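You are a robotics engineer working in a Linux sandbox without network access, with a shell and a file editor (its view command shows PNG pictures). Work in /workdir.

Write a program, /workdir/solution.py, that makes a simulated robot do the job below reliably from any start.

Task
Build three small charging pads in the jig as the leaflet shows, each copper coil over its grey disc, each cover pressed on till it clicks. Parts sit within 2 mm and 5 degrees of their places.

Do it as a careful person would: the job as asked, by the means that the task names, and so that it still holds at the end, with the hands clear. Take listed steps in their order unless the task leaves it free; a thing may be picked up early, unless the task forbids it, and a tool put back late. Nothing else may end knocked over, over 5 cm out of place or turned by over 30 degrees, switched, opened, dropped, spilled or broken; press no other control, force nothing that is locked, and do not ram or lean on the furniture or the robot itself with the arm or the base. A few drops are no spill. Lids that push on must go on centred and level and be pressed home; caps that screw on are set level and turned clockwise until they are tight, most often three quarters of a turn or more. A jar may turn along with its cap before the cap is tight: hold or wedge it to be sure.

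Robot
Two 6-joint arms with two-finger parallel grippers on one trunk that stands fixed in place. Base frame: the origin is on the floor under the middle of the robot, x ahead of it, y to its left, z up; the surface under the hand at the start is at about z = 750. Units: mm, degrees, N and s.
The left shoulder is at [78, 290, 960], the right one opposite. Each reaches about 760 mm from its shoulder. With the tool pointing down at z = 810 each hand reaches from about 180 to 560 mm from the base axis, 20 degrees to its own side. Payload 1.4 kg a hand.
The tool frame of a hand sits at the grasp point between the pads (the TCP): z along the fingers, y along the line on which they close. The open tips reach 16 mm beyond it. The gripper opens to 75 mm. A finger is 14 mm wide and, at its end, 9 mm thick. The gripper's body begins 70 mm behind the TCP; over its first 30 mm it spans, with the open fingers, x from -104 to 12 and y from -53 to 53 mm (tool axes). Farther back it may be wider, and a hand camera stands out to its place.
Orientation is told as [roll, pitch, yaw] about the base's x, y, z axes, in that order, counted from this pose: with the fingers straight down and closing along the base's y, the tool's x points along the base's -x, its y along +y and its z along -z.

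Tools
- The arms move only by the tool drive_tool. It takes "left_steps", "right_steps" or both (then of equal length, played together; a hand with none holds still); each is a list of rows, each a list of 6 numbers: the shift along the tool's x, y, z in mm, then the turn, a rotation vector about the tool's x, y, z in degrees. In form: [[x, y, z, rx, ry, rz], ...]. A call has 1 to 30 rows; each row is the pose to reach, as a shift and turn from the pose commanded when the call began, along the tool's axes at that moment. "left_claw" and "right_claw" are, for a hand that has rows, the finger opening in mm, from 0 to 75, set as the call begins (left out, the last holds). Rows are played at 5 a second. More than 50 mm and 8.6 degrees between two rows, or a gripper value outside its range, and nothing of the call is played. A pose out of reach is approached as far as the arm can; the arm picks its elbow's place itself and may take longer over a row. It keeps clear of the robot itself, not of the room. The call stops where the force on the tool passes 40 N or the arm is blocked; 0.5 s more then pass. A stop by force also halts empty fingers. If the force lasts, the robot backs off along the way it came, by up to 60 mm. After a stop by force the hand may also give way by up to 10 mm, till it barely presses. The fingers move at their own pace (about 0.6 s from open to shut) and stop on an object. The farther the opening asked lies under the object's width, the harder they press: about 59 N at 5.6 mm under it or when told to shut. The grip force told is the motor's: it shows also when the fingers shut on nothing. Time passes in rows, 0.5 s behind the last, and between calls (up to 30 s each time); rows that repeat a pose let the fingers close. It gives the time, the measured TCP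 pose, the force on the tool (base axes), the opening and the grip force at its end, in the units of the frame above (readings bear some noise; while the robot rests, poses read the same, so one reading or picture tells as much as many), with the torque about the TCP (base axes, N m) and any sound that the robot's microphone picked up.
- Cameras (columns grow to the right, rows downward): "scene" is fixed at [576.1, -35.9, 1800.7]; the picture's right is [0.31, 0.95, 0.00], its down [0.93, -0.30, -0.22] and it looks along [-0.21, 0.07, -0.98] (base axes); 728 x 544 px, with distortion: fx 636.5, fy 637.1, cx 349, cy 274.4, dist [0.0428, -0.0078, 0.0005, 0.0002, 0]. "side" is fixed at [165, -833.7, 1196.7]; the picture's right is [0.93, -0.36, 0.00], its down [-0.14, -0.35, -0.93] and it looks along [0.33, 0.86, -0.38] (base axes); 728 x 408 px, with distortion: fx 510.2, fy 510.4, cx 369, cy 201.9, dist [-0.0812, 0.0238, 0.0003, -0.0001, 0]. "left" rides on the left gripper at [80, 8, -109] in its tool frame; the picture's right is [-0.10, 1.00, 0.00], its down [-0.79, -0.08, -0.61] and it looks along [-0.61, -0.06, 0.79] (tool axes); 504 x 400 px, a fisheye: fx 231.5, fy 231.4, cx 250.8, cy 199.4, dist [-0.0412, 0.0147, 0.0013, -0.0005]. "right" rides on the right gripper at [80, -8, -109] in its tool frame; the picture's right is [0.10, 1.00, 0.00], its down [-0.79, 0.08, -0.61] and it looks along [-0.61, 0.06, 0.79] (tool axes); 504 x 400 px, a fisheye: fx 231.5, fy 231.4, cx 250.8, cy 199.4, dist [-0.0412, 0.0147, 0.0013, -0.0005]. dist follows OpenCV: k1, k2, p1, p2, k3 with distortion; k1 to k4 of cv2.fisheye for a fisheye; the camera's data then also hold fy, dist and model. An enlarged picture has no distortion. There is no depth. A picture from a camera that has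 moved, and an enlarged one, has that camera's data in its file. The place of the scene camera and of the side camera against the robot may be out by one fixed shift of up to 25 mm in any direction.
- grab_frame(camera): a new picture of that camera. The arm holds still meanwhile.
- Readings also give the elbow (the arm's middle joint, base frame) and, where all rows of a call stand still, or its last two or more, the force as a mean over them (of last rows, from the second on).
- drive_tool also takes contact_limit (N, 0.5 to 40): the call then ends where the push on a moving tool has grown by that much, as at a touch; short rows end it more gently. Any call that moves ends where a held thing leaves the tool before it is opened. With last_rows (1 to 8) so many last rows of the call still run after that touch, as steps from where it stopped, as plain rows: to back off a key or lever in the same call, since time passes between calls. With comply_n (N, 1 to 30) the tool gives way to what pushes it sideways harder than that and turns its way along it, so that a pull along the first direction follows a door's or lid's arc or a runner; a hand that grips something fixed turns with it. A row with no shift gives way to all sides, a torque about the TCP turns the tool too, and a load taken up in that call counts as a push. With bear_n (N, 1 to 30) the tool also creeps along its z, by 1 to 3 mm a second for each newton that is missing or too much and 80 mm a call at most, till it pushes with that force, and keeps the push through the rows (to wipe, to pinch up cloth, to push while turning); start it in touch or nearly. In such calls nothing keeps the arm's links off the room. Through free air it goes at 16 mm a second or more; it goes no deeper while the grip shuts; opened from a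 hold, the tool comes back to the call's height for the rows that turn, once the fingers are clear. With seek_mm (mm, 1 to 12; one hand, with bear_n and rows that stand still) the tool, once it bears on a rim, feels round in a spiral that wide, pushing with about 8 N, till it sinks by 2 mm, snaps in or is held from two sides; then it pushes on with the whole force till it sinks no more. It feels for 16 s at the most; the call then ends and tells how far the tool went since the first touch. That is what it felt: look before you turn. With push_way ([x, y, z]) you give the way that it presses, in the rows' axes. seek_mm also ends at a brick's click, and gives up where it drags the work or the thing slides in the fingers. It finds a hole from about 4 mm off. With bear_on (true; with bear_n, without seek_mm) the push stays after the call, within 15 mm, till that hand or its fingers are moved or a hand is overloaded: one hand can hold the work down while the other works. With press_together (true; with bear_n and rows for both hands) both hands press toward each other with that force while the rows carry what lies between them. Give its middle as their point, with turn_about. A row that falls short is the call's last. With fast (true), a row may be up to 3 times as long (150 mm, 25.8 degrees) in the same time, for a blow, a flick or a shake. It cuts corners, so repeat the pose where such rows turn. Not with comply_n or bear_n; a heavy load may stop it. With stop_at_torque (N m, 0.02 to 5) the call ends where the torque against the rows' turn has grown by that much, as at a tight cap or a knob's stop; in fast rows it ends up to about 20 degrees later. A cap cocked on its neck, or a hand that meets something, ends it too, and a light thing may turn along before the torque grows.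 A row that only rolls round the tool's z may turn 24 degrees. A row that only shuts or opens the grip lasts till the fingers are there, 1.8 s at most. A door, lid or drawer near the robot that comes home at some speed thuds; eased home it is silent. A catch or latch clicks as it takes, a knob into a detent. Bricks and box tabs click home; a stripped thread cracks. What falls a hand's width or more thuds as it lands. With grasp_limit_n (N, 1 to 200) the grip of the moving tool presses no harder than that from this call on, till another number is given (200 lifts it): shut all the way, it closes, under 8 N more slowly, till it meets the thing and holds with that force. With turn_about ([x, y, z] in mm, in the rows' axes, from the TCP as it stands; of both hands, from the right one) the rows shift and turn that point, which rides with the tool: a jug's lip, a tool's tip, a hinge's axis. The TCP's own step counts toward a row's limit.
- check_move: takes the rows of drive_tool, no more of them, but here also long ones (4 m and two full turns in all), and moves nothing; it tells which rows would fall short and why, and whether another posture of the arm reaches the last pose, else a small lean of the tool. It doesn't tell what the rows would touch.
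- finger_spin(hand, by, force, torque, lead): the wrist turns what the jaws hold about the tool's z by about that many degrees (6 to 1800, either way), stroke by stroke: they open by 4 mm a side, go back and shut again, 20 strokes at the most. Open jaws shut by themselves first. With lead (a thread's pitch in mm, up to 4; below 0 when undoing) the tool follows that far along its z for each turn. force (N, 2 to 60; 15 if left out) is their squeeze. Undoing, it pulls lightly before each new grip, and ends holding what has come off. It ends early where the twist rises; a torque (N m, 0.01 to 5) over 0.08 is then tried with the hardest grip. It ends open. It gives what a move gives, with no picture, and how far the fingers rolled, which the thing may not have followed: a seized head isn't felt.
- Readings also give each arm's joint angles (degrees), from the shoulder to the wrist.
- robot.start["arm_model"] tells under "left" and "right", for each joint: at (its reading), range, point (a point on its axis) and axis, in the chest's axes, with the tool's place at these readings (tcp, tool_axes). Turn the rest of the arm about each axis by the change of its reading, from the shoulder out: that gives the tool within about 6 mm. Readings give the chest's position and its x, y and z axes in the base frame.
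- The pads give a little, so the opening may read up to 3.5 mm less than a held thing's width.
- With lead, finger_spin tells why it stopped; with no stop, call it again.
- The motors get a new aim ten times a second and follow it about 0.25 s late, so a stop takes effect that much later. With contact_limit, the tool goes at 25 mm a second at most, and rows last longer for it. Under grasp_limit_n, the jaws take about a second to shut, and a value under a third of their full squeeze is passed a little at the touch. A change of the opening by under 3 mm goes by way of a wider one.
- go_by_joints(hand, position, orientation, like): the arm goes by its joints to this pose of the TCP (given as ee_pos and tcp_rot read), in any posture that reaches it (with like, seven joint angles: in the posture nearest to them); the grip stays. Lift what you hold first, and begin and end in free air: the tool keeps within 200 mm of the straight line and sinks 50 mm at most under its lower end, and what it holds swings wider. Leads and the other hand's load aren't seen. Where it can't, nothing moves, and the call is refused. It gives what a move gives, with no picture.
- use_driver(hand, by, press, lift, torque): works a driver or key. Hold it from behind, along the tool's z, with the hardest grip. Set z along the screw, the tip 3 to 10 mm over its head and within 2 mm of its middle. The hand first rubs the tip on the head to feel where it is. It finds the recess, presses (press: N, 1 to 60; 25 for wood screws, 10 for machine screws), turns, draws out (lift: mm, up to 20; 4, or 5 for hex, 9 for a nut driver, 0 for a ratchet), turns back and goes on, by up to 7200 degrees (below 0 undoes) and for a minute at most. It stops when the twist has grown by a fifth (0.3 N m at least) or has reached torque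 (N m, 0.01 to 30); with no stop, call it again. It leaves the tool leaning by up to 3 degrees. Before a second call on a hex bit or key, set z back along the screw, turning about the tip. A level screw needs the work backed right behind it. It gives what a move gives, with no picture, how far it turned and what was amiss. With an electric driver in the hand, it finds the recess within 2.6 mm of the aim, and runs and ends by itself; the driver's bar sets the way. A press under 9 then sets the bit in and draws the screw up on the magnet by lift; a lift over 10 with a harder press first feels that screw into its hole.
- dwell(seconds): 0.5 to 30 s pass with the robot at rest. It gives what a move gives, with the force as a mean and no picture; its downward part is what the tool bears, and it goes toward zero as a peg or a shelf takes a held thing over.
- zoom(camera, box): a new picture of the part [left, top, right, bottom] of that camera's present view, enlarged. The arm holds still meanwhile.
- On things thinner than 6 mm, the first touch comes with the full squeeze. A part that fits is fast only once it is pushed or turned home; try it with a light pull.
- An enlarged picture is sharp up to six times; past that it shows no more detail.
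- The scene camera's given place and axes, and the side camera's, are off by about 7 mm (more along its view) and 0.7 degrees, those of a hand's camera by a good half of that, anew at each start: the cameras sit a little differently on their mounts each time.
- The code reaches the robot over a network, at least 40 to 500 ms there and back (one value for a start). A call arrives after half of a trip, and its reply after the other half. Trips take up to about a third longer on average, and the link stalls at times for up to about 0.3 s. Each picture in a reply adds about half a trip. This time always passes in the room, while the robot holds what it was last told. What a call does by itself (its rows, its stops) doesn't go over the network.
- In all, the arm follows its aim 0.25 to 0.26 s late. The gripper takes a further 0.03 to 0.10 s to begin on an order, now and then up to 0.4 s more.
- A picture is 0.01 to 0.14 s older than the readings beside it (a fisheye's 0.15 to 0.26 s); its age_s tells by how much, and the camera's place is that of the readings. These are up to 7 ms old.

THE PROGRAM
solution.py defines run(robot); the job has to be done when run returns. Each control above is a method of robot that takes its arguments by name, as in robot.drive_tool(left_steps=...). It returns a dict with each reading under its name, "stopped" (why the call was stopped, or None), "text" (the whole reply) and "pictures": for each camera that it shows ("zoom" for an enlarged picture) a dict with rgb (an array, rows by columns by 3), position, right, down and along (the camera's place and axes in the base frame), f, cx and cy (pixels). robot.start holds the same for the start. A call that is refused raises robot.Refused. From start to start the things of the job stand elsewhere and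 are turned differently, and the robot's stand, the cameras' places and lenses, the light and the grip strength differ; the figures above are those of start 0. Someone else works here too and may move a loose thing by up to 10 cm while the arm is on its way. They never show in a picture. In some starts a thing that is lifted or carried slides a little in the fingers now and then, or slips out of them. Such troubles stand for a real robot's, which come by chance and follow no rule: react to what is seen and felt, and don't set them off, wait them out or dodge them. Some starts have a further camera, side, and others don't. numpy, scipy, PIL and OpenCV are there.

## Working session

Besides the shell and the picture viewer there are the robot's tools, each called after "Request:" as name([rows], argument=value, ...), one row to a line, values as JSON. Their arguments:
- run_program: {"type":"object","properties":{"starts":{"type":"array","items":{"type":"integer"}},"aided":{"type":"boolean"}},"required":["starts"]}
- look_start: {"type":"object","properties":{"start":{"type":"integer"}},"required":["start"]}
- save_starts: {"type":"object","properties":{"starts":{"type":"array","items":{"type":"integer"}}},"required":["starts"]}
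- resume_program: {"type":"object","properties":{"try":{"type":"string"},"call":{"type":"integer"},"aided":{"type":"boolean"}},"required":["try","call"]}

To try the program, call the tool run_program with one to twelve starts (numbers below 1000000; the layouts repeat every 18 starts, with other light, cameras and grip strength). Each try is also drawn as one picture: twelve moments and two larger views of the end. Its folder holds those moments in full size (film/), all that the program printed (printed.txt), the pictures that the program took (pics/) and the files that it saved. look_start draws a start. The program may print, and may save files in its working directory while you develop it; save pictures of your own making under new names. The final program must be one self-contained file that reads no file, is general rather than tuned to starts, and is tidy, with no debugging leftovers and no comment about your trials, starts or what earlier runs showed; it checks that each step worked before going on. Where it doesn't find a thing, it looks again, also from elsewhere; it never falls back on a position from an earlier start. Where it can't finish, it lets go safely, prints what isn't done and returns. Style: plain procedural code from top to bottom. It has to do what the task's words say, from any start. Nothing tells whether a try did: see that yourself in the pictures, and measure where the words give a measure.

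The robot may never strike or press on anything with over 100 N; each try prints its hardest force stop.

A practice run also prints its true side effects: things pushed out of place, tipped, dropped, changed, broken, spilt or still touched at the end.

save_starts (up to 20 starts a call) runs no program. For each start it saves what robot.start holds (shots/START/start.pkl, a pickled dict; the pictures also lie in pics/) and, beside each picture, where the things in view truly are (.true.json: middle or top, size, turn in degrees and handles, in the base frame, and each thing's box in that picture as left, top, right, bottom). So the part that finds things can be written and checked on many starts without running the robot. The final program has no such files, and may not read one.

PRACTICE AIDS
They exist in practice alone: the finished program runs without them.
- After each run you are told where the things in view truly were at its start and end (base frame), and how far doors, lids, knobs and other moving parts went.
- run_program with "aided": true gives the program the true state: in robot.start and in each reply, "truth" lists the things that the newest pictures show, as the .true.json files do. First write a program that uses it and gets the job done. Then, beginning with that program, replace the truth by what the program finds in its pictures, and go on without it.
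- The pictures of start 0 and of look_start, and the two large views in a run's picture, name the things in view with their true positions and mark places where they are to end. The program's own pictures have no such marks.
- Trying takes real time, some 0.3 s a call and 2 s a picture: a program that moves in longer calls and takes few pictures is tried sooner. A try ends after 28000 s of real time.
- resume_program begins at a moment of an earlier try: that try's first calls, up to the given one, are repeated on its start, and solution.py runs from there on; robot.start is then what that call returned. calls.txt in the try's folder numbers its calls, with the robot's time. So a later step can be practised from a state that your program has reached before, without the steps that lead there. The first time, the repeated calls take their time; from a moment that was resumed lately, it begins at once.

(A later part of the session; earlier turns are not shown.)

Request:
run_program(starts=[112,113,114,115,116,117,118,119,120,121,122,123], aided=true)

```text
start 112: the program ran to its end; ended at 4037 s after 2145 calls; force stops 0; side effects: none; picture: runs/036_start112/film.png
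truly, at the start (base frame, mm): bottom shell middle [299.0, 305.0, 771.0], turned -3.0 degrees; ferrite disc middle [493.0, 192.0, 767.0], turned -89.0 degrees; copper coil middle [495.0, -36.0, 767.0], turned -89.0 degrees; circuit board middle [417.0, 101.0, 768.0], turned -89.0 degrees; bottom shell middle [399.0, 300.0, 771.0], turned -3.0 degrees; ferrite disc middle [494.0, 116.0, 767.0], turned -89.0 degrees; copper coil middle [496.0, -112.0, 767.0], turned -89.0 degrees; circuit board middle [418.0, 1.0, 768.0], turned -89.0 degrees; bottom shell middle [499.0, 295.0, 771.0], turned -3.0 degrees; ferrite disc middle [494.0, 40.0, 767.0], turned -89.0 degrees; copper coil middle [497.0, -188.0, 767.0], turned -89.0 degrees; circuit board middle [419.0, -99.0, 768.0], turned -89.0 degrees; top cover middle [264.0, -307.0, 771.0], turned -1.0 degrees; top cover middle [364.0, -308.0, 771.0], turned -1.0 degrees; top cover middle [464.0, -309.0, 771.0], turned -1.0 degrees; post cap middle [275.0, 445.0, 757.0], turned -90.0 degrees
truly, at the end (base frame, mm): bottom shell middle [300.0, -110.0, 773.0], turned -90.0 degrees; ferrite disc middle [317.0, 91.0, 773.0], turned -84.0 degrees; copper coil middle [317.0, -110.0, 775.0], turned -122.0 degrees; circuit board middle [282.0, 91.0, 774.0], turned -92.0 degrees; bottom shell middle [300.0, 90.0, 773.0], turned -90.0 degrees; ferrite disc middle [316.0, -10.0, 773.0], turned -66.0 degrees; copper coil middle [316.0, -10.0, 775.0], turned -109.0 degrees; circuit board middle [365.0, -6.0, 756.0], turned -86.0 degrees; bottom shell middle [300.0, -10.0, 773.0], turned -90.0 degrees; ferrite disc middle [316.0, -109.0, 773.0], turned -56.0 degrees; copper coil middle [317.0, 91.0, 775.0], turned -107.0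 degrees; circuit board middle [282.0, -110.0, 774.0], turned -90.0 degrees; top cover middle [288.0, 56.0, 772.0], turned -96.0 degrees; top cover middle [306.0, -110.0, 776.0], turned -91.0 degrees; top cover middle [300.0, 93.0, 785.0], turned -90.0 degrees; post cap middle [275.0, 445.0, 757.0], turned -90.0 degrees
[4, 3, 5] 1 4037.3

start 113: the program ran to its end; ended at 3644 s after 2213 calls; force stops 0; side effects: none; picture: runs/036_start113/film.png
truly, at the start (base frame, mm): bottom shell middle [356.0, 268.0, 771.0], turned -1.0 degrees; ferrite disc middle [540.0, 145.0, 767.0], turned -90.0 degrees; copper coil middle [540.0, -83.0, 767.0], turned -90.0 degrees; circuit board middle [463.0, 55.0, 768.0], turned -90.0 degrees; bottom shell middle [456.0, 265.0, 771.0], turned -1.0 degrees; ferrite disc middle [540.0, 69.0, 767.0], turned -90.0 degrees; copper coil middle [540.0, -159.0, 767.0], turned -90.0 degrees; circuit board middle [463.0, -45.0, 768.0], turned -90.0 degrees; bottom shell middle [556.0, 263.0, 771.0], turned -1.0 degrees; ferrite disc middle [540.0, -7.0, 767.0], turned -90.0 degrees; copper coil middle [540.0, -235.0, 767.0], turned -90.0 degrees; circuit board middle [463.0, -145.0, 768.0], turned -90.0 degrees; top cover middle [404.0, -374.0, 771.0], turned 1.0 degrees; top cover middle [504.0, -372.0, 771.0], turned 1.0 degrees; top cover middle [604.0, -370.0, 771.0], turned 1.0 degrees; post cap middle [325.0, 395.0, 757.0], turned -90.0 degrees
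truly, at the end (base frame, mm): bottom shell middle [350.0, -160.0, 773.0], turned -90.0 degrees; ferrite disc middle [366.0, 40.0, 773.0], turned -79.0 degrees; copper coil middle [366.0, -59.0, 775.0], turned -113.0 degrees; circuit board middle [331.0, 40.0, 774.0], turned -91.0 degrees; bottom shell middle [350.0, -60.0, 773.0], turned -90.0 degrees; ferrite disc middle [366.0, -59.0, 773.0], turned -64.0 degrees; copper coil middle [367.0, -159.0, 775.0], turned -104.0 degrees; circuit board middle [331.0, -60.0, 774.0], turned -90.0 degrees; bottom shell middle [350.0, 40.0, 773.0], turned -90.0 degrees; ferrite disc middle [367.0, -159.0, 773.0], turned -124.0 degrees; copper coil middle [366.0, 40.0, 775.0], turned -99.0 degrees; circuit board middle [332.0, -159.0, 774.0], turned -90.0 degrees; top cover middle [356.0, 40.0, 776.0], turned -90.0 degrees; top cover middle [373.0, -96.0, 773.0], turned -82.0 degrees; top cover middle [553.0, -342.0, 761.0], turned 9.0 degrees; arm collar middle [325.0, 515.0, 765.0], turned -90.0 degrees
[5, 4, 4] 1 3643.9

start 114: the program ran to its end; ended at 3637 s after 1722 calls; force stops 0; side effects: none; picture: runs/036_start114/film.png
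truly, at the start (base frame, mm): bottom shell middle [373.0, 256.0, 771.0], turned 1.0 degrees; ferrite disc middle [542.0, 142.0, 767.0], turned -91.0 degrees; copper coil middle [539.0, -86.0, 767.0], turned -91.0 degrees; circuit board middle [464.0, 52.0, 768.0], turned -91.0 degrees; bottom shell middle [473.0, 258.0, 771.0], turned 1.0 degrees; ferrite disc middle [541.0, 66.0, 767.0], turned -91.0 degrees; copper coil middle [538.0, -162.0, 767.0], turned -91.0 degrees; circuit board middle [463.0, -48.0, 768.0], turned -91.0 degrees; bottom shell middle [573.0, 259.0, 771.0], turned 1.0 degrees; ferrite disc middle [540.0, -10.0, 767.0], turned -91.0 degrees; copper coil middle [538.0, -238.0, 767.0], turned -91.0 degrees; circuit board middle [462.0, -148.0, 768.0], turned -91.0 degrees; top cover middle [328.0, -371.0, 771.0], turned 4.0 degrees; top cover middle [428.0, -364.0, 771.0], turned 4.0 degrees; top cover middle [527.0, -357.0, 771.0], turned 4.0 degrees; post cap middle [325.0, 395.0, 757.0], turned -90.0 degrees
truly, at the end (base frame, mm): bottom shell middle [350.0, -160.0, 773.0], turned -90.0 degrees; ferrite disc middle [366.0, 40.0, 773.0], turned -71.0 degrees; copper coil middle [367.0, -161.0, 775.0], turned -113.0 degrees; circuit board middle [433.0, 56.0, 753.0], turned -58.0 degrees; bottom shell middle [350.0, -60.0, 773.0], turned -90.0 degrees; ferrite disc middle [366.0, -60.0, 773.0], turned -56.0 degrees; copper coil middle [366.0, -59.0, 775.0], turned -103.0 degrees; circuit board middle [331.0, -60.0, 774.0], turned -88.0 degrees; bottom shell middle [350.0, 41.0, 773.0], turned -90.0 degrees; ferrite disc middle [367.0, -161.0, 773.0], turned -122.0 degrees; copper coil middle [367.0, 41.0, 775.0], turned -102.0 degrees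; circuit board middle [422.0, -142.0, 751.0], turned -89.0 degrees; top cover middle [326.0, -371.0, 771.0], turned 4.0 degrees; top cover middle [428.0, -364.0, 771.0], turned 4.0 degrees; top cover middle [527.0, -357.0, 771.0], turned 4.0 degrees; arm collar middle [325.0, 515.0, 765.0], turned -90.0 degrees
[3, 4, 3] 0 3636.5

start 115: the program ran to its end; ended at 2292 s after 1040 calls; force stops 0; side effects: none; picture: runs/036_start115/film.png
truly, at the start (base frame, mm): bottom shell middle [422.0, 323.0, 771.0], turned 0.0 degrees; ferrite disc middle [588.0, 176.0, 767.0], turned -89.0 degrees; copper coil middle [591.0, -52.0, 767.0], turned -89.0 degrees; circuit board middle [512.0, 85.0, 768.0], turned -89.0 degrees; bottom shell middle [522.0, 323.0, 771.0], turned 0.0 degrees; ferrite disc middle [589.0, 100.0, 767.0], turned -89.0 degrees; copper coil middle [593.0, -128.0, 767.0], turned -89.0 degrees; circuit board middle [514.0, -15.0, 768.0], turned -89.0 degrees; bottom shell middle [622.0, 323.0, 771.0], turned 0.0 degrees; ferrite disc middle [590.0, 24.0, 767.0], turned -89.0 degrees; copper coil middle [594.0, -204.0, 767.0], turned -89.0 degrees; circuit board middle [515.0, -115.0, 768.0], turned -89.0 degrees; top cover middle [370.0, -310.0, 771.0], turned 0.0 degrees; top cover middle [470.0, -309.0, 771.0], turned 0.0 degrees; top cover middle [570.0, -308.0, 771.0], turned 0.0 degrees; cover board middle [470.0, -310.0, 758.0], turned -90.0 degrees
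truly, at the end (base frame, mm): bottom shell middle [400.0, -110.0, 773.0], turned -90.0 degrees; ferrite disc middle [416.0, 90.0, 773.0], turned -78.0 degrees; copper coil middle [416.0, -110.0, 775.0], turned -128.0 degrees; circuit board middle [547.0, 35.0, 757.0], turned 2.0 degrees; bottom shell middle [400.0, -10.0, 773.0], turned -90.0 degrees; ferrite disc middle [416.0, -110.0, 773.0], turned -72.0 degrees; copper coil middle [417.0, 89.0, 775.0], turned -103.0 degrees; circuit board middle [382.0, -10.0, 774.0], turned -90.0 degrees; bottom shell middle [400.0, 90.0, 773.0], turned -90.0 degrees; ferrite disc middle [417.0, -10.0, 773.0], turned -58.0 degrees; copper coil middle [417.0, -10.0, 775.0], turned -100.0 degrees; circuit board middle [382.0, -109.0, 774.0], turned -90.0 degrees; top cover middle [406.0, -10.0, 776.0], turned -90.0 degrees; top cover middle [406.0, -110.0, 776.0], turned -90.0 degrees; top cover middle [570.0, -308.0, 771.0], turned 0.0 degrees; post cap middle [375.0, 445.0, 757.0], turned -90.0 degrees
[3, 5, 5] 2 2292.1

start 116: the program ran to its end; ended at 1927 s after 1034 calls; force stops 0; side effects: none; picture: runs/036_start116/film.png
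truly, at the start (base frame, mm): bottom shell middle [366.0, 377.0, 771.0], turned -5.0 degrees; ferrite disc middle [596.0, 218.0, 767.0], turned -91.0 degrees; copper coil middle [592.0, -10.0, 767.0], turned -91.0 degrees; circuit board middle [517.0, 130.0, 768.0], turned -91.0 degrees; bottom shell middle [465.0, 367.0, 771.0], turned -5.0 degrees; ferrite disc middle [594.0, 142.0, 767.0], turned -91.0 degrees; copper coil middle [590.0, -86.0, 767.0], turned -91.0 degrees; circuit board middle [515.0, 30.0, 768.0], turned -91.0 degrees; bottom shell middle [565.0, 358.0, 771.0], turned -5.0 degrees; ferrite disc middle [593.0, 66.0, 767.0], turned -91.0 degrees; copper coil middle [589.0, -162.0, 767.0], turned -91.0 degrees; circuit board middle [514.0, -70.0, 768.0], turned -91.0 degrees; top cover middle [371.0, -277.0, 771.0], turned 0.0 degrees; top cover middle [471.0, -277.0, 771.0], turned 0.0 degrees; top cover middle [571.0, -276.0, 771.0], turned 0.0 degrees; shell board middle [466.0, 374.0, 758.0], turned -95.0 degrees
truly, at the end (base frame, mm): bottom shell middle [400.0, 140.0, 773.0], turned -90.0 degrees; ferrite disc middle [416.0, 40.0, 773.0], turned -79.0 degrees; copper coil middle [416.0, -60.0, 775.0], turned -57.0 degrees; circuit board middle [381.0, 140.0, 774.0], turned -90.0 degrees; bottom shell middle [400.0, 40.0, 773.0], turned -90.0 degrees; ferrite disc middle [416.0, 141.0, 773.0], turned -77.0 degrees; copper coil middle [416.0, 140.0, 775.0], turned -84.0 degrees; circuit board middle [381.0, 41.0, 774.0], turned -90.0 degrees; bottom shell middle [400.0, -60.0, 773.0], turned -90.0 degrees; ferrite disc middle [416.0, -60.0, 773.0], turned -59.0 degrees; copper coil middle [416.0, 40.0, 775.0], turned -101.0 degrees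; circuit board middle [381.0, -60.0, 774.0], turned -90.0 degrees; top cover middle [406.0, 140.0, 776.0], turned -90.0 degrees; top cover middle [406.0, 40.0, 776.0], turned -90.0 degrees; top cover middle [406.0, -60.0, 776.0], turned 90.0 degrees; post cap middle [375.0, 495.0, 757.0], turned -90.0 degrees
[5, 5, 5] 3 1926.5

start 117: the program ran to its end; ended at 1917 s after 1008 calls; force stops 0; side effects: none; picture: runs/036_start117/film.png
truly, at the start (base frame, mm): bottom shell middle [360.0, 282.0, 771.0], turned 2.0 degrees; ferrite disc middle [532.0, 129.0, 767.0], turned -89.0 degrees; copper coil middle [534.0, -99.0, 767.0], turned -89.0 degrees; circuit board middle [455.0, 39.0, 768.0], turned -89.0 degrees; bottom shell middle [460.0, 286.0, 771.0], turned 2.0 degrees; ferrite disc middle [532.0, 53.0, 767.0], turned -89.0 degrees; copper coil middle [534.0, -175.0, 767.0], turned -89.0 degrees; circuit board middle [456.0, -61.0, 768.0], turned -89.0 degrees; bottom shell middle [560.0, 289.0, 771.0], turned 2.0 degrees; ferrite disc middle [533.0, -23.0, 767.0], turned -89.0 degrees; copper coil middle [535.0, -251.0, 767.0], turned -89.0 degrees; circuit board middle [457.0, -161.0, 768.0], turned -89.0 degrees; top cover middle [310.0, -370.0, 771.0], turned 0.0 degrees; top cover middle [410.0, -370.0, 771.0], turned 0.0 degrees; top cover middle [510.0, -371.0, 771.0], turned 0.0 degrees; post cap middle [325.0, 395.0, 757.0], turned -90.0 degrees
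truly, at the end (base frame, mm): bottom shell middle [350.0, -160.0, 773.0], turned -90.0 degrees; ferrite disc middle [366.0, 40.0, 773.0], turned -70.0 degrees; copper coil middle [366.0, -160.0, 775.0], turned -125.0 degrees; circuit board middle [446.0, 46.0, 765.0], turned -89.0 degrees; bottom shell middle [350.0, 40.0, 773.0], turned -90.0 degrees; ferrite disc middle [366.0, -60.0, 773.0], turned -61.0 degrees; copper coil middle [366.0, -60.0, 775.0], turned -108.0 degrees; circuit board middle [331.0, 40.0, 774.0], turned -90.0 degrees; bottom shell middle [350.0, -60.0, 773.0], turned -90.0 degrees; ferrite disc middle [366.0, -160.0, 773.0], turned -123.0 degrees; copper coil middle [366.0, 40.0, 775.0], turned -102.0 degrees; circuit board middle [331.0, -160.0, 774.0], turned -90.0 degrees; top cover middle [356.0, -160.0, 776.0], turned -90.0 degrees; top cover middle [410.0, -370.0, 771.0], turned 0.0 degrees; top cover middle [510.0, -371.0, 771.0], turned 0.0 degrees; post cap middle [325.0, 395.0, 757.0], turned -90.0 degrees
[3, 3, 5] 1 1917.2

start 118: the program ran to its end; ended at 1543 s after 855 calls; force stops 0; side effects: none; picture: runs/036_start118/film.png
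truly, at the start (base frame, mm): bottom shell middle [403.0, 329.0, 771.0], turned -10.0 degrees; ferrite disc middle [541.0, 190.0, 767.0], turned -91.0 degrees; copper coil middle [537.0, -38.0, 767.0], turned -91.0 degrees; circuit board middle [463.0, 102.0, 768.0], turned -91.0 degrees; bottom shell middle [501.0, 312.0, 771.0], turned -10.0 degrees; ferrite disc middle [540.0, 114.0, 767.0], turned -91.0 degrees; copper coil middle [536.0, -114.0, 767.0], turned -91.0 degrees; circuit board middle [461.0, 2.0, 768.0], turned -91.0 degrees; bottom shell middle [600.0, 296.0, 771.0], turned -10.0 degrees; ferrite disc middle [539.0, 38.0, 767.0], turned -91.0 degrees; copper coil middle [535.0, -190.0, 767.0], turned -91.0 degrees; circuit board middle [459.0, -98.0, 768.0], turned -91.0 degrees; top cover middle [340.0, -322.0, 771.0], turned 3.0 degrees; top cover middle [440.0, -318.0, 771.0], turned 3.0 degrees; top cover middle [540.0, -313.0, 771.0], turned 3.0 degrees; post cap middle [325.0, 445.0, 757.0], turned -90.0 degrees
truly, at the end (base frame, mm): bottom shell middle [350.0, -110.0, 773.0], turned -90.0 degrees; ferrite disc middle [366.0, 90.0, 773.0], turned -78.0 degrees; copper coil middle [366.0, 90.0, 775.0], turned -120.0 degrees; circuit board middle [331.0, 90.0, 774.0], turned -90.0 degrees; bottom shell middle [350.0, 90.0, 773.0], turned -90.0 degrees; ferrite disc middle [367.0, -9.0, 773.0], turned -69.0 degrees; copper coil middle [367.0, -109.0, 775.0], turned -110.0 degrees; circuit board middle [332.0, -110.0, 774.0], turned -90.0 degrees; bottom shell middle [350.0, -10.0, 773.0], turned -90.0 degrees; ferrite disc middle [367.0, -109.0, 773.0], turned -58.0 degrees; copper coil middle [367.0, -9.0, 775.0], turned -102.0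 degrees; circuit board middle [332.0, -10.0, 774.0], turned -89.0 degrees; top cover middle [356.0, 90.0, 776.0], turned -90.0 degrees; top cover middle [356.0, -10.0, 776.0], turned -90.0 degrees; top cover middle [356.0, -110.0, 776.0], turned 90.0 degrees; post cap middle [325.0, 445.0, 757.0], turned -90.0 degrees
[5, 5, 5] 2 1543.2

start 119: the program ran to its end; ended at 1606 s after 906 calls; force stops 0; side effects: none; picture: runs/036_start119/film.png
truly, at the start (base frame, mm): bottom shell middle [353.0, 393.0, 771.0], turned 3.0 degrees; ferrite disc middle [546.0, 288.0, 767.0], turned -90.0 degrees; copper coil middle [545.0, 60.0, 767.0], turned -90.0 degrees; circuit board middle [469.0, 199.0, 768.0], turned -90.0 degrees; bottom shell middle [453.0, 398.0, 771.0], turned 3.0 degrees; ferrite disc middle [546.0, 212.0, 767.0], turned -90.0 degrees; copper coil middle [545.0, -16.0, 767.0], turned -90.0 degrees; circuit board middle [469.0, 99.0, 768.0], turned -90.0 degrees; bottom shell middle [552.0, 403.0, 771.0], turned 3.0 degrees; ferrite disc middle [546.0, 136.0, 767.0], turned -90.0 degrees; copper coil middle [545.0, -92.0, 767.0], turned -90.0 degrees; circuit board middle [468.0, -1.0, 768.0], turned -90.0 degrees; top cover middle [325.0, -199.0, 771.0], turned -8.0 degrees; top cover middle [424.0, -213.0, 771.0], turned -8.0 degrees; top cover middle [523.0, -228.0, 771.0], turned -8.0 degrees; post cap middle [325.0, 545.0, 757.0], turned -90.0 degrees
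truly, at the end (base frame, mm): bottom shell middle [350.0, 190.0, 773.0], turned -90.0 degrees; ferrite disc middle [366.0, 189.0, 773.0], turned -88.0 degrees; copper coil middle [367.0, 190.0, 775.0], turned -58.0 degrees; circuit board middle [331.0, 190.0, 774.0], turned -90.0 degrees; bottom shell middle [350.0, 91.0, 773.0], turned -90.0 degrees; ferrite disc middle [366.0, 90.0, 773.0], turned -79.0 degrees; copper coil middle [366.0, -10.0, 775.0], turned -125.0 degrees; circuit board middle [332.0, 91.0, 774.0], turned -90.0 degrees; bottom shell middle [350.0, -10.0, 773.0], turned -90.0 degrees; ferrite disc middle [366.0, -10.0, 773.0], turned -71.0 degrees; copper coil middle [367.0, 91.0, 775.0], turned -114.0 degrees; circuit board middle [332.0, -9.0, 774.0], turned -90.0 degrees; top cover middle [356.0, 190.0, 776.0], turned 90.0 degrees; top cover middle [356.0, 91.0, 776.0], turned 90.0 degrees; top cover middle [356.0, -10.0, 776.0], turned 90.0 degrees; post cap middle [325.0, 545.0, 757.0], turned -90.0 degrees
[5, 5, 5] 3 1605.6

start 120: the program ran to its end; ended at 3099 s after 1633 calls; force stops 0; side effects: none; picture: runs/036_start120/film.png
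truly, at the start (base frame, mm): bottom shell middle [338.0, 373.0, 771.0], turned 3.0 degrees; ferrite disc middle [535.0, 243.0, 767.0], turned -90.0 degrees; copper coil middle [533.0, 15.0, 767.0], turned -90.0 degrees; circuit board middle [457.0, 154.0, 768.0], turned -90.0 degrees; bottom shell middle [438.0, 378.0, 771.0], turned 3.0 degrees; ferrite disc middle [534.0, 167.0, 767.0], turned -90.0 degrees; copper coil middle [533.0, -61.0, 767.0], turned -90.0 degrees; circuit board middle [457.0, 54.0, 768.0], turned -90.0 degrees; bottom shell middle [538.0, 383.0, 771.0], turned 3.0 degrees; ferrite disc middle [534.0, 91.0, 767.0], turned -90.0 degrees; copper coil middle [532.0, -137.0, 767.0], turned -90.0 degrees; circuit board middle [456.0, -46.0, 768.0], turned -90.0 degrees; top cover middle [334.0, -278.0, 771.0], turned 8.0 degrees; top cover middle [433.0, -264.0, 771.0], turned 8.0 degrees; top cover middle [532.0, -250.0, 771.0], turned 8.0 degrees; shell board middle [438.0, 385.0, 758.0], turned -87.0 degrees
truly, at the end (base frame, mm): bottom shell middle [350.0, -60.0, 773.0], turned -90.0 degrees; ferrite disc middle [366.0, 141.0, 773.0], turned -80.0 degrees; copper coil middle [367.0, 141.0, 775.0], turned -54.0 degrees; circuit board middle [331.0, 140.0, 774.0], turned -90.0 degrees; bottom shell middle [350.0, 141.0, 773.0], turned -90.0 degrees; ferrite disc middle [366.0, 41.0, 773.0], turned -79.0 degrees; copper coil middle [367.0, -59.0, 775.0], turned -115.0 degrees; circuit board middle [331.0, 41.0, 774.0], turned -91.0 degrees; bottom shell middle [350.0, 41.0, 773.0], turned -90.0 degrees; ferrite disc middle [367.0, -59.0, 773.0], turned -67.0 degrees; copper coil middle [366.0, 41.0, 775.0], turned -106.0 degrees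; circuit board middle [332.0, -60.0, 774.0], turned -90.0 degrees; top cover middle [356.0, 141.0, 776.0], turned 90.0 degrees; top cover middle [357.0, 7.0, 773.0], turned -82.0 degrees; top cover middle [356.0, -60.0, 776.0], turned 90.0 degrees; post cap middle [325.0, 495.0, 757.0], turned -90.0 degrees
[5, 4, 5] 2 3099.2

start 121: the program ran to its end; ended at 2560 s after 1391 calls; force stops 0; side effects: none; picture: runs/036_start121/film.png
truly, at the start (base frame, mm): bottom shell middle [440.0, 278.0, 771.0], turned -11.0 degrees; ferrite disc middle [590.0, 130.0, 767.0], turned -90.0 degrees; copper coil middle [590.0, -98.0, 767.0], turned -90.0 degrees; circuit board middle [513.0, 40.0, 768.0], turned -90.0 degrees; bottom shell middle [539.0, 259.0, 771.0], turned -11.0 degrees; ferrite disc middle [590.0, 54.0, 767.0], turned -90.0 degrees; copper coil middle [590.0, -174.0, 767.0], turned -90.0 degrees; circuit board middle [513.0, -60.0, 768.0], turned -90.0 degrees; bottom shell middle [637.0, 241.0, 771.0], turned -11.0 degrees; ferrite disc middle [590.0, -22.0, 767.0], turned -90.0 degrees; copper coil middle [590.0, -250.0, 767.0], turned -90.0 degrees; circuit board middle [513.0, -160.0, 768.0], turned -90.0 degrees; top cover middle [386.0, -384.0, 771.0], turned 1.0 degrees; top cover middle [486.0, -382.0, 771.0], turned 1.0 degrees; top cover middle [585.0, -381.0, 771.0], turned 1.0 degrees; shell board middle [540.0, 266.0, 758.0], turned -101.0 degrees
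truly, at the end (base frame, mm): bottom shell middle [400.0, -160.0, 773.0], turned -90.0 degrees; ferrite disc middle [417.0, -160.0, 773.0], turned -108.0 degrees; copper coil middle [417.0, -160.0, 775.0], turned -112.0 degrees; circuit board middle [381.0, 40.0, 774.0], turned -90.0 degrees; bottom shell middle [400.0, -60.0, 773.0], turned -90.0 degrees; ferrite disc middle [417.0, 40.0, 773.0], turned -62.0 degrees; copper coil middle [417.0, -59.0, 775.0], turned -102.0 degrees; circuit board middle [382.0, -59.0, 774.0], turned -90.0 degrees; bottom shell middle [400.0, 40.0, 773.0], turned -90.0 degrees; ferrite disc middle [417.0, -60.0, 773.0], turned -125.0 degrees; copper coil middle [417.0, 40.0, 775.0], turned -101.0 degrees; circuit board middle [382.0, -160.0, 774.0], turned -90.0 degrees; top cover middle [406.0, 40.0, 776.0], turned -90.0 degrees; top cover middle [406.0, -60.0, 776.0], turned -90.0 degrees; top cover middle [406.0, -160.0, 776.0], turned 90.0 degrees; post cap middle [375.0, 395.0, 757.0], turned -90.0 degrees
[5, 5, 5] 3 2559.7

start 122: the program ran to its end; ended at 1622 s after 942 calls; force stops 0; side effects: none; picture: runs/036_start122/film.png
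truly, at the start (base frame, mm): bottom shell middle [343.0, 361.0, 771.0], turned -7.0 degrees; ferrite disc middle [526.0, 228.0, 767.0], turned -89.0 degrees; copper coil middle [530.0, 0.0, 767.0], turned -89.0 degrees; circuit board middle [451.0, 137.0, 768.0], turned -89.0 degrees; bottom shell middle [442.0, 349.0, 771.0], turned -7.0 degrees; ferrite disc middle [528.0, 152.0, 767.0], turned -89.0 degrees; copper coil middle [532.0, -76.0, 767.0], turned -89.0 degrees; circuit board middle [453.0, 37.0, 768.0], turned -89.0 degrees; bottom shell middle [542.0, 337.0, 771.0], turned -7.0 degrees; ferrite disc middle [529.0, 76.0, 767.0], turned -89.0 degrees; copper coil middle [533.0, -152.0, 767.0], turned -89.0 degrees; circuit board middle [454.0, -63.0, 768.0], turned -89.0 degrees; top cover middle [428.0, -263.0, 771.0], turned 0.0 degrees; top cover middle [528.0, -263.0, 771.0], turned 0.0 degrees; top cover middle [628.0, -264.0, 771.0], turned 0.0 degrees; post cap middle [325.0, 495.0, 757.0], turned -90.0 degrees
truly, at the end (base frame, mm): bottom shell middle [350.0, 140.0, 773.0], turned -90.0 degrees; ferrite disc middle [366.0, 140.0, 773.0], turned -82.0 degrees; copper coil middle [367.0, 140.0, 775.0], turned -93.0 degrees; circuit board middle [332.0, 140.0, 774.0], turned -90.0 degrees; bottom shell middle [350.0, 40.0, 773.0], turned -90.0 degrees; ferrite disc middle [367.0, 41.0, 773.0], turned -70.0 degrees; copper coil middle [367.0, -60.0, 775.0], turned -122.0 degrees; circuit board middle [332.0, 41.0, 774.0], turned -90.0 degrees; bottom shell middle [350.0, -60.0, 773.0], turned -90.0 degrees; ferrite disc middle [367.0, -61.0, 773.0], turned -65.0 degrees; copper coil middle [367.0, 41.0, 775.0], turned -108.0 degrees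; circuit board middle [332.0, -60.0, 774.0], turned -90.0 degrees; top cover middle [356.0, 140.0, 776.0], turned -90.0 degrees; top cover middle [356.0, 40.0, 776.0], turned 90.0 degrees; top cover middle [356.0, -60.0, 776.0], turned 90.0 degrees; post cap middle [325.0, 495.0, 757.0], turned -90.0 degrees
[5, 5, 5] 3 1621.6

start 123: the program ran to its end; ended at 3254 s after 1849 calls; force stops 0; side effects: none; picture: runs/036_start123/film.png
truly, at the start (base frame, mm): bottom shell middle [336.0, 231.0, 771.0], turned 4.0 degrees; ferrite disc middle [531.0, 121.0, 767.0], turned -90.0 degrees; copper coil middle [531.0, -107.0, 767.0], turned -90.0 degrees; circuit board middle [454.0, 31.0, 768.0], turned -90.0 degrees; bottom shell middle [436.0, 238.0, 771.0], turned 4.0 degrees; ferrite disc middle [531.0, 45.0, 767.0], turned -90.0 degrees; copper coil middle [531.0, -183.0, 767.0], turned -90.0 degrees; circuit board middle [454.0, -69.0, 768.0], turned -90.0 degrees; bottom shell middle [536.0, 244.0, 771.0], turned 4.0 degrees; ferrite disc middle [531.0, -31.0, 767.0], turned -90.0 degrees; copper coil middle [531.0, -259.0, 767.0], turned -90.0 degrees; circuit board middle [454.0, -169.0, 768.0], turned -90.0 degrees; top cover middle [315.0, -373.0, 771.0], turned -4.0 degrees; top cover middle [415.0, -379.0, 771.0], turned -4.0 degrees; top cover middle [515.0, -385.0, 771.0], turned -4.0 degrees; shell board middle [436.0, 244.0, 758.0], turned -86.0 degrees
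truly, at the end (base frame, mm): bottom shell middle [350.0, -160.0, 773.0], turned -90.0 degrees; ferrite disc middle [367.0, 40.0, 773.0], turned -67.0 degrees; copper coil middle [367.0, -59.0, 775.0], turned -112.0 degrees; circuit board middle [332.0, 40.0, 774.0], turned -90.0 degrees; bottom shell middle [350.0, -60.0, 773.0], turned -90.0 degrees; ferrite disc middle [367.0, -59.0, 773.0], turned -61.0 degrees; copper coil middle [367.0, -160.0, 775.0], turned -100.0 degrees; circuit board middle [332.0, -59.0, 774.0], turned -90.0 degrees; bottom shell middle [350.0, 40.0, 773.0], turned -90.0 degrees; ferrite disc middle [366.0, -160.0, 773.0], turned -122.0 degrees; copper coil middle [367.0, 40.0, 775.0], turned -101.0 degrees; circuit board middle [331.0, -159.0, 774.0], turned -90.0 degrees; top cover middle [356.0, 6.0, 772.0], turned -90.0 degrees; top cover middle [356.0, -60.0, 776.0], turned -90.0 degrees; top cover middle [356.0, -160.0, 776.0], turned -90.0 degrees; arm collar middle [325.0, 515.0, 765.0], turned -90.0 degrees
[4, 5, 5] 1 3253.7
```

```bash
cd /workdir; cp dev/sol_035.txt solution.py; wc -l solution.py dev/p*.py; ls runs | tail -30
```

```text
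  1759 solution.py
   273 dev/p1_geo.py
   398 dev/p2_vis.py
   509 dev/p3_arm.py
   684 dev/p4_job.py
    10 dev/plot.py
  3633 total
033_start73
033_start74
033_start75
033_start76
033_start77
034_start66
035_start100
035_start101
035_start102
035_start103
035_start104
035_start105
035_start106
035_start107
035_start108
035_start109
035_start110
035_start111
036_start112
036_start113
036_start114
036_start115
036_start116
036_start117
036_start118
036_start119
036_start120
036_start121
036_start122
036_start123
```

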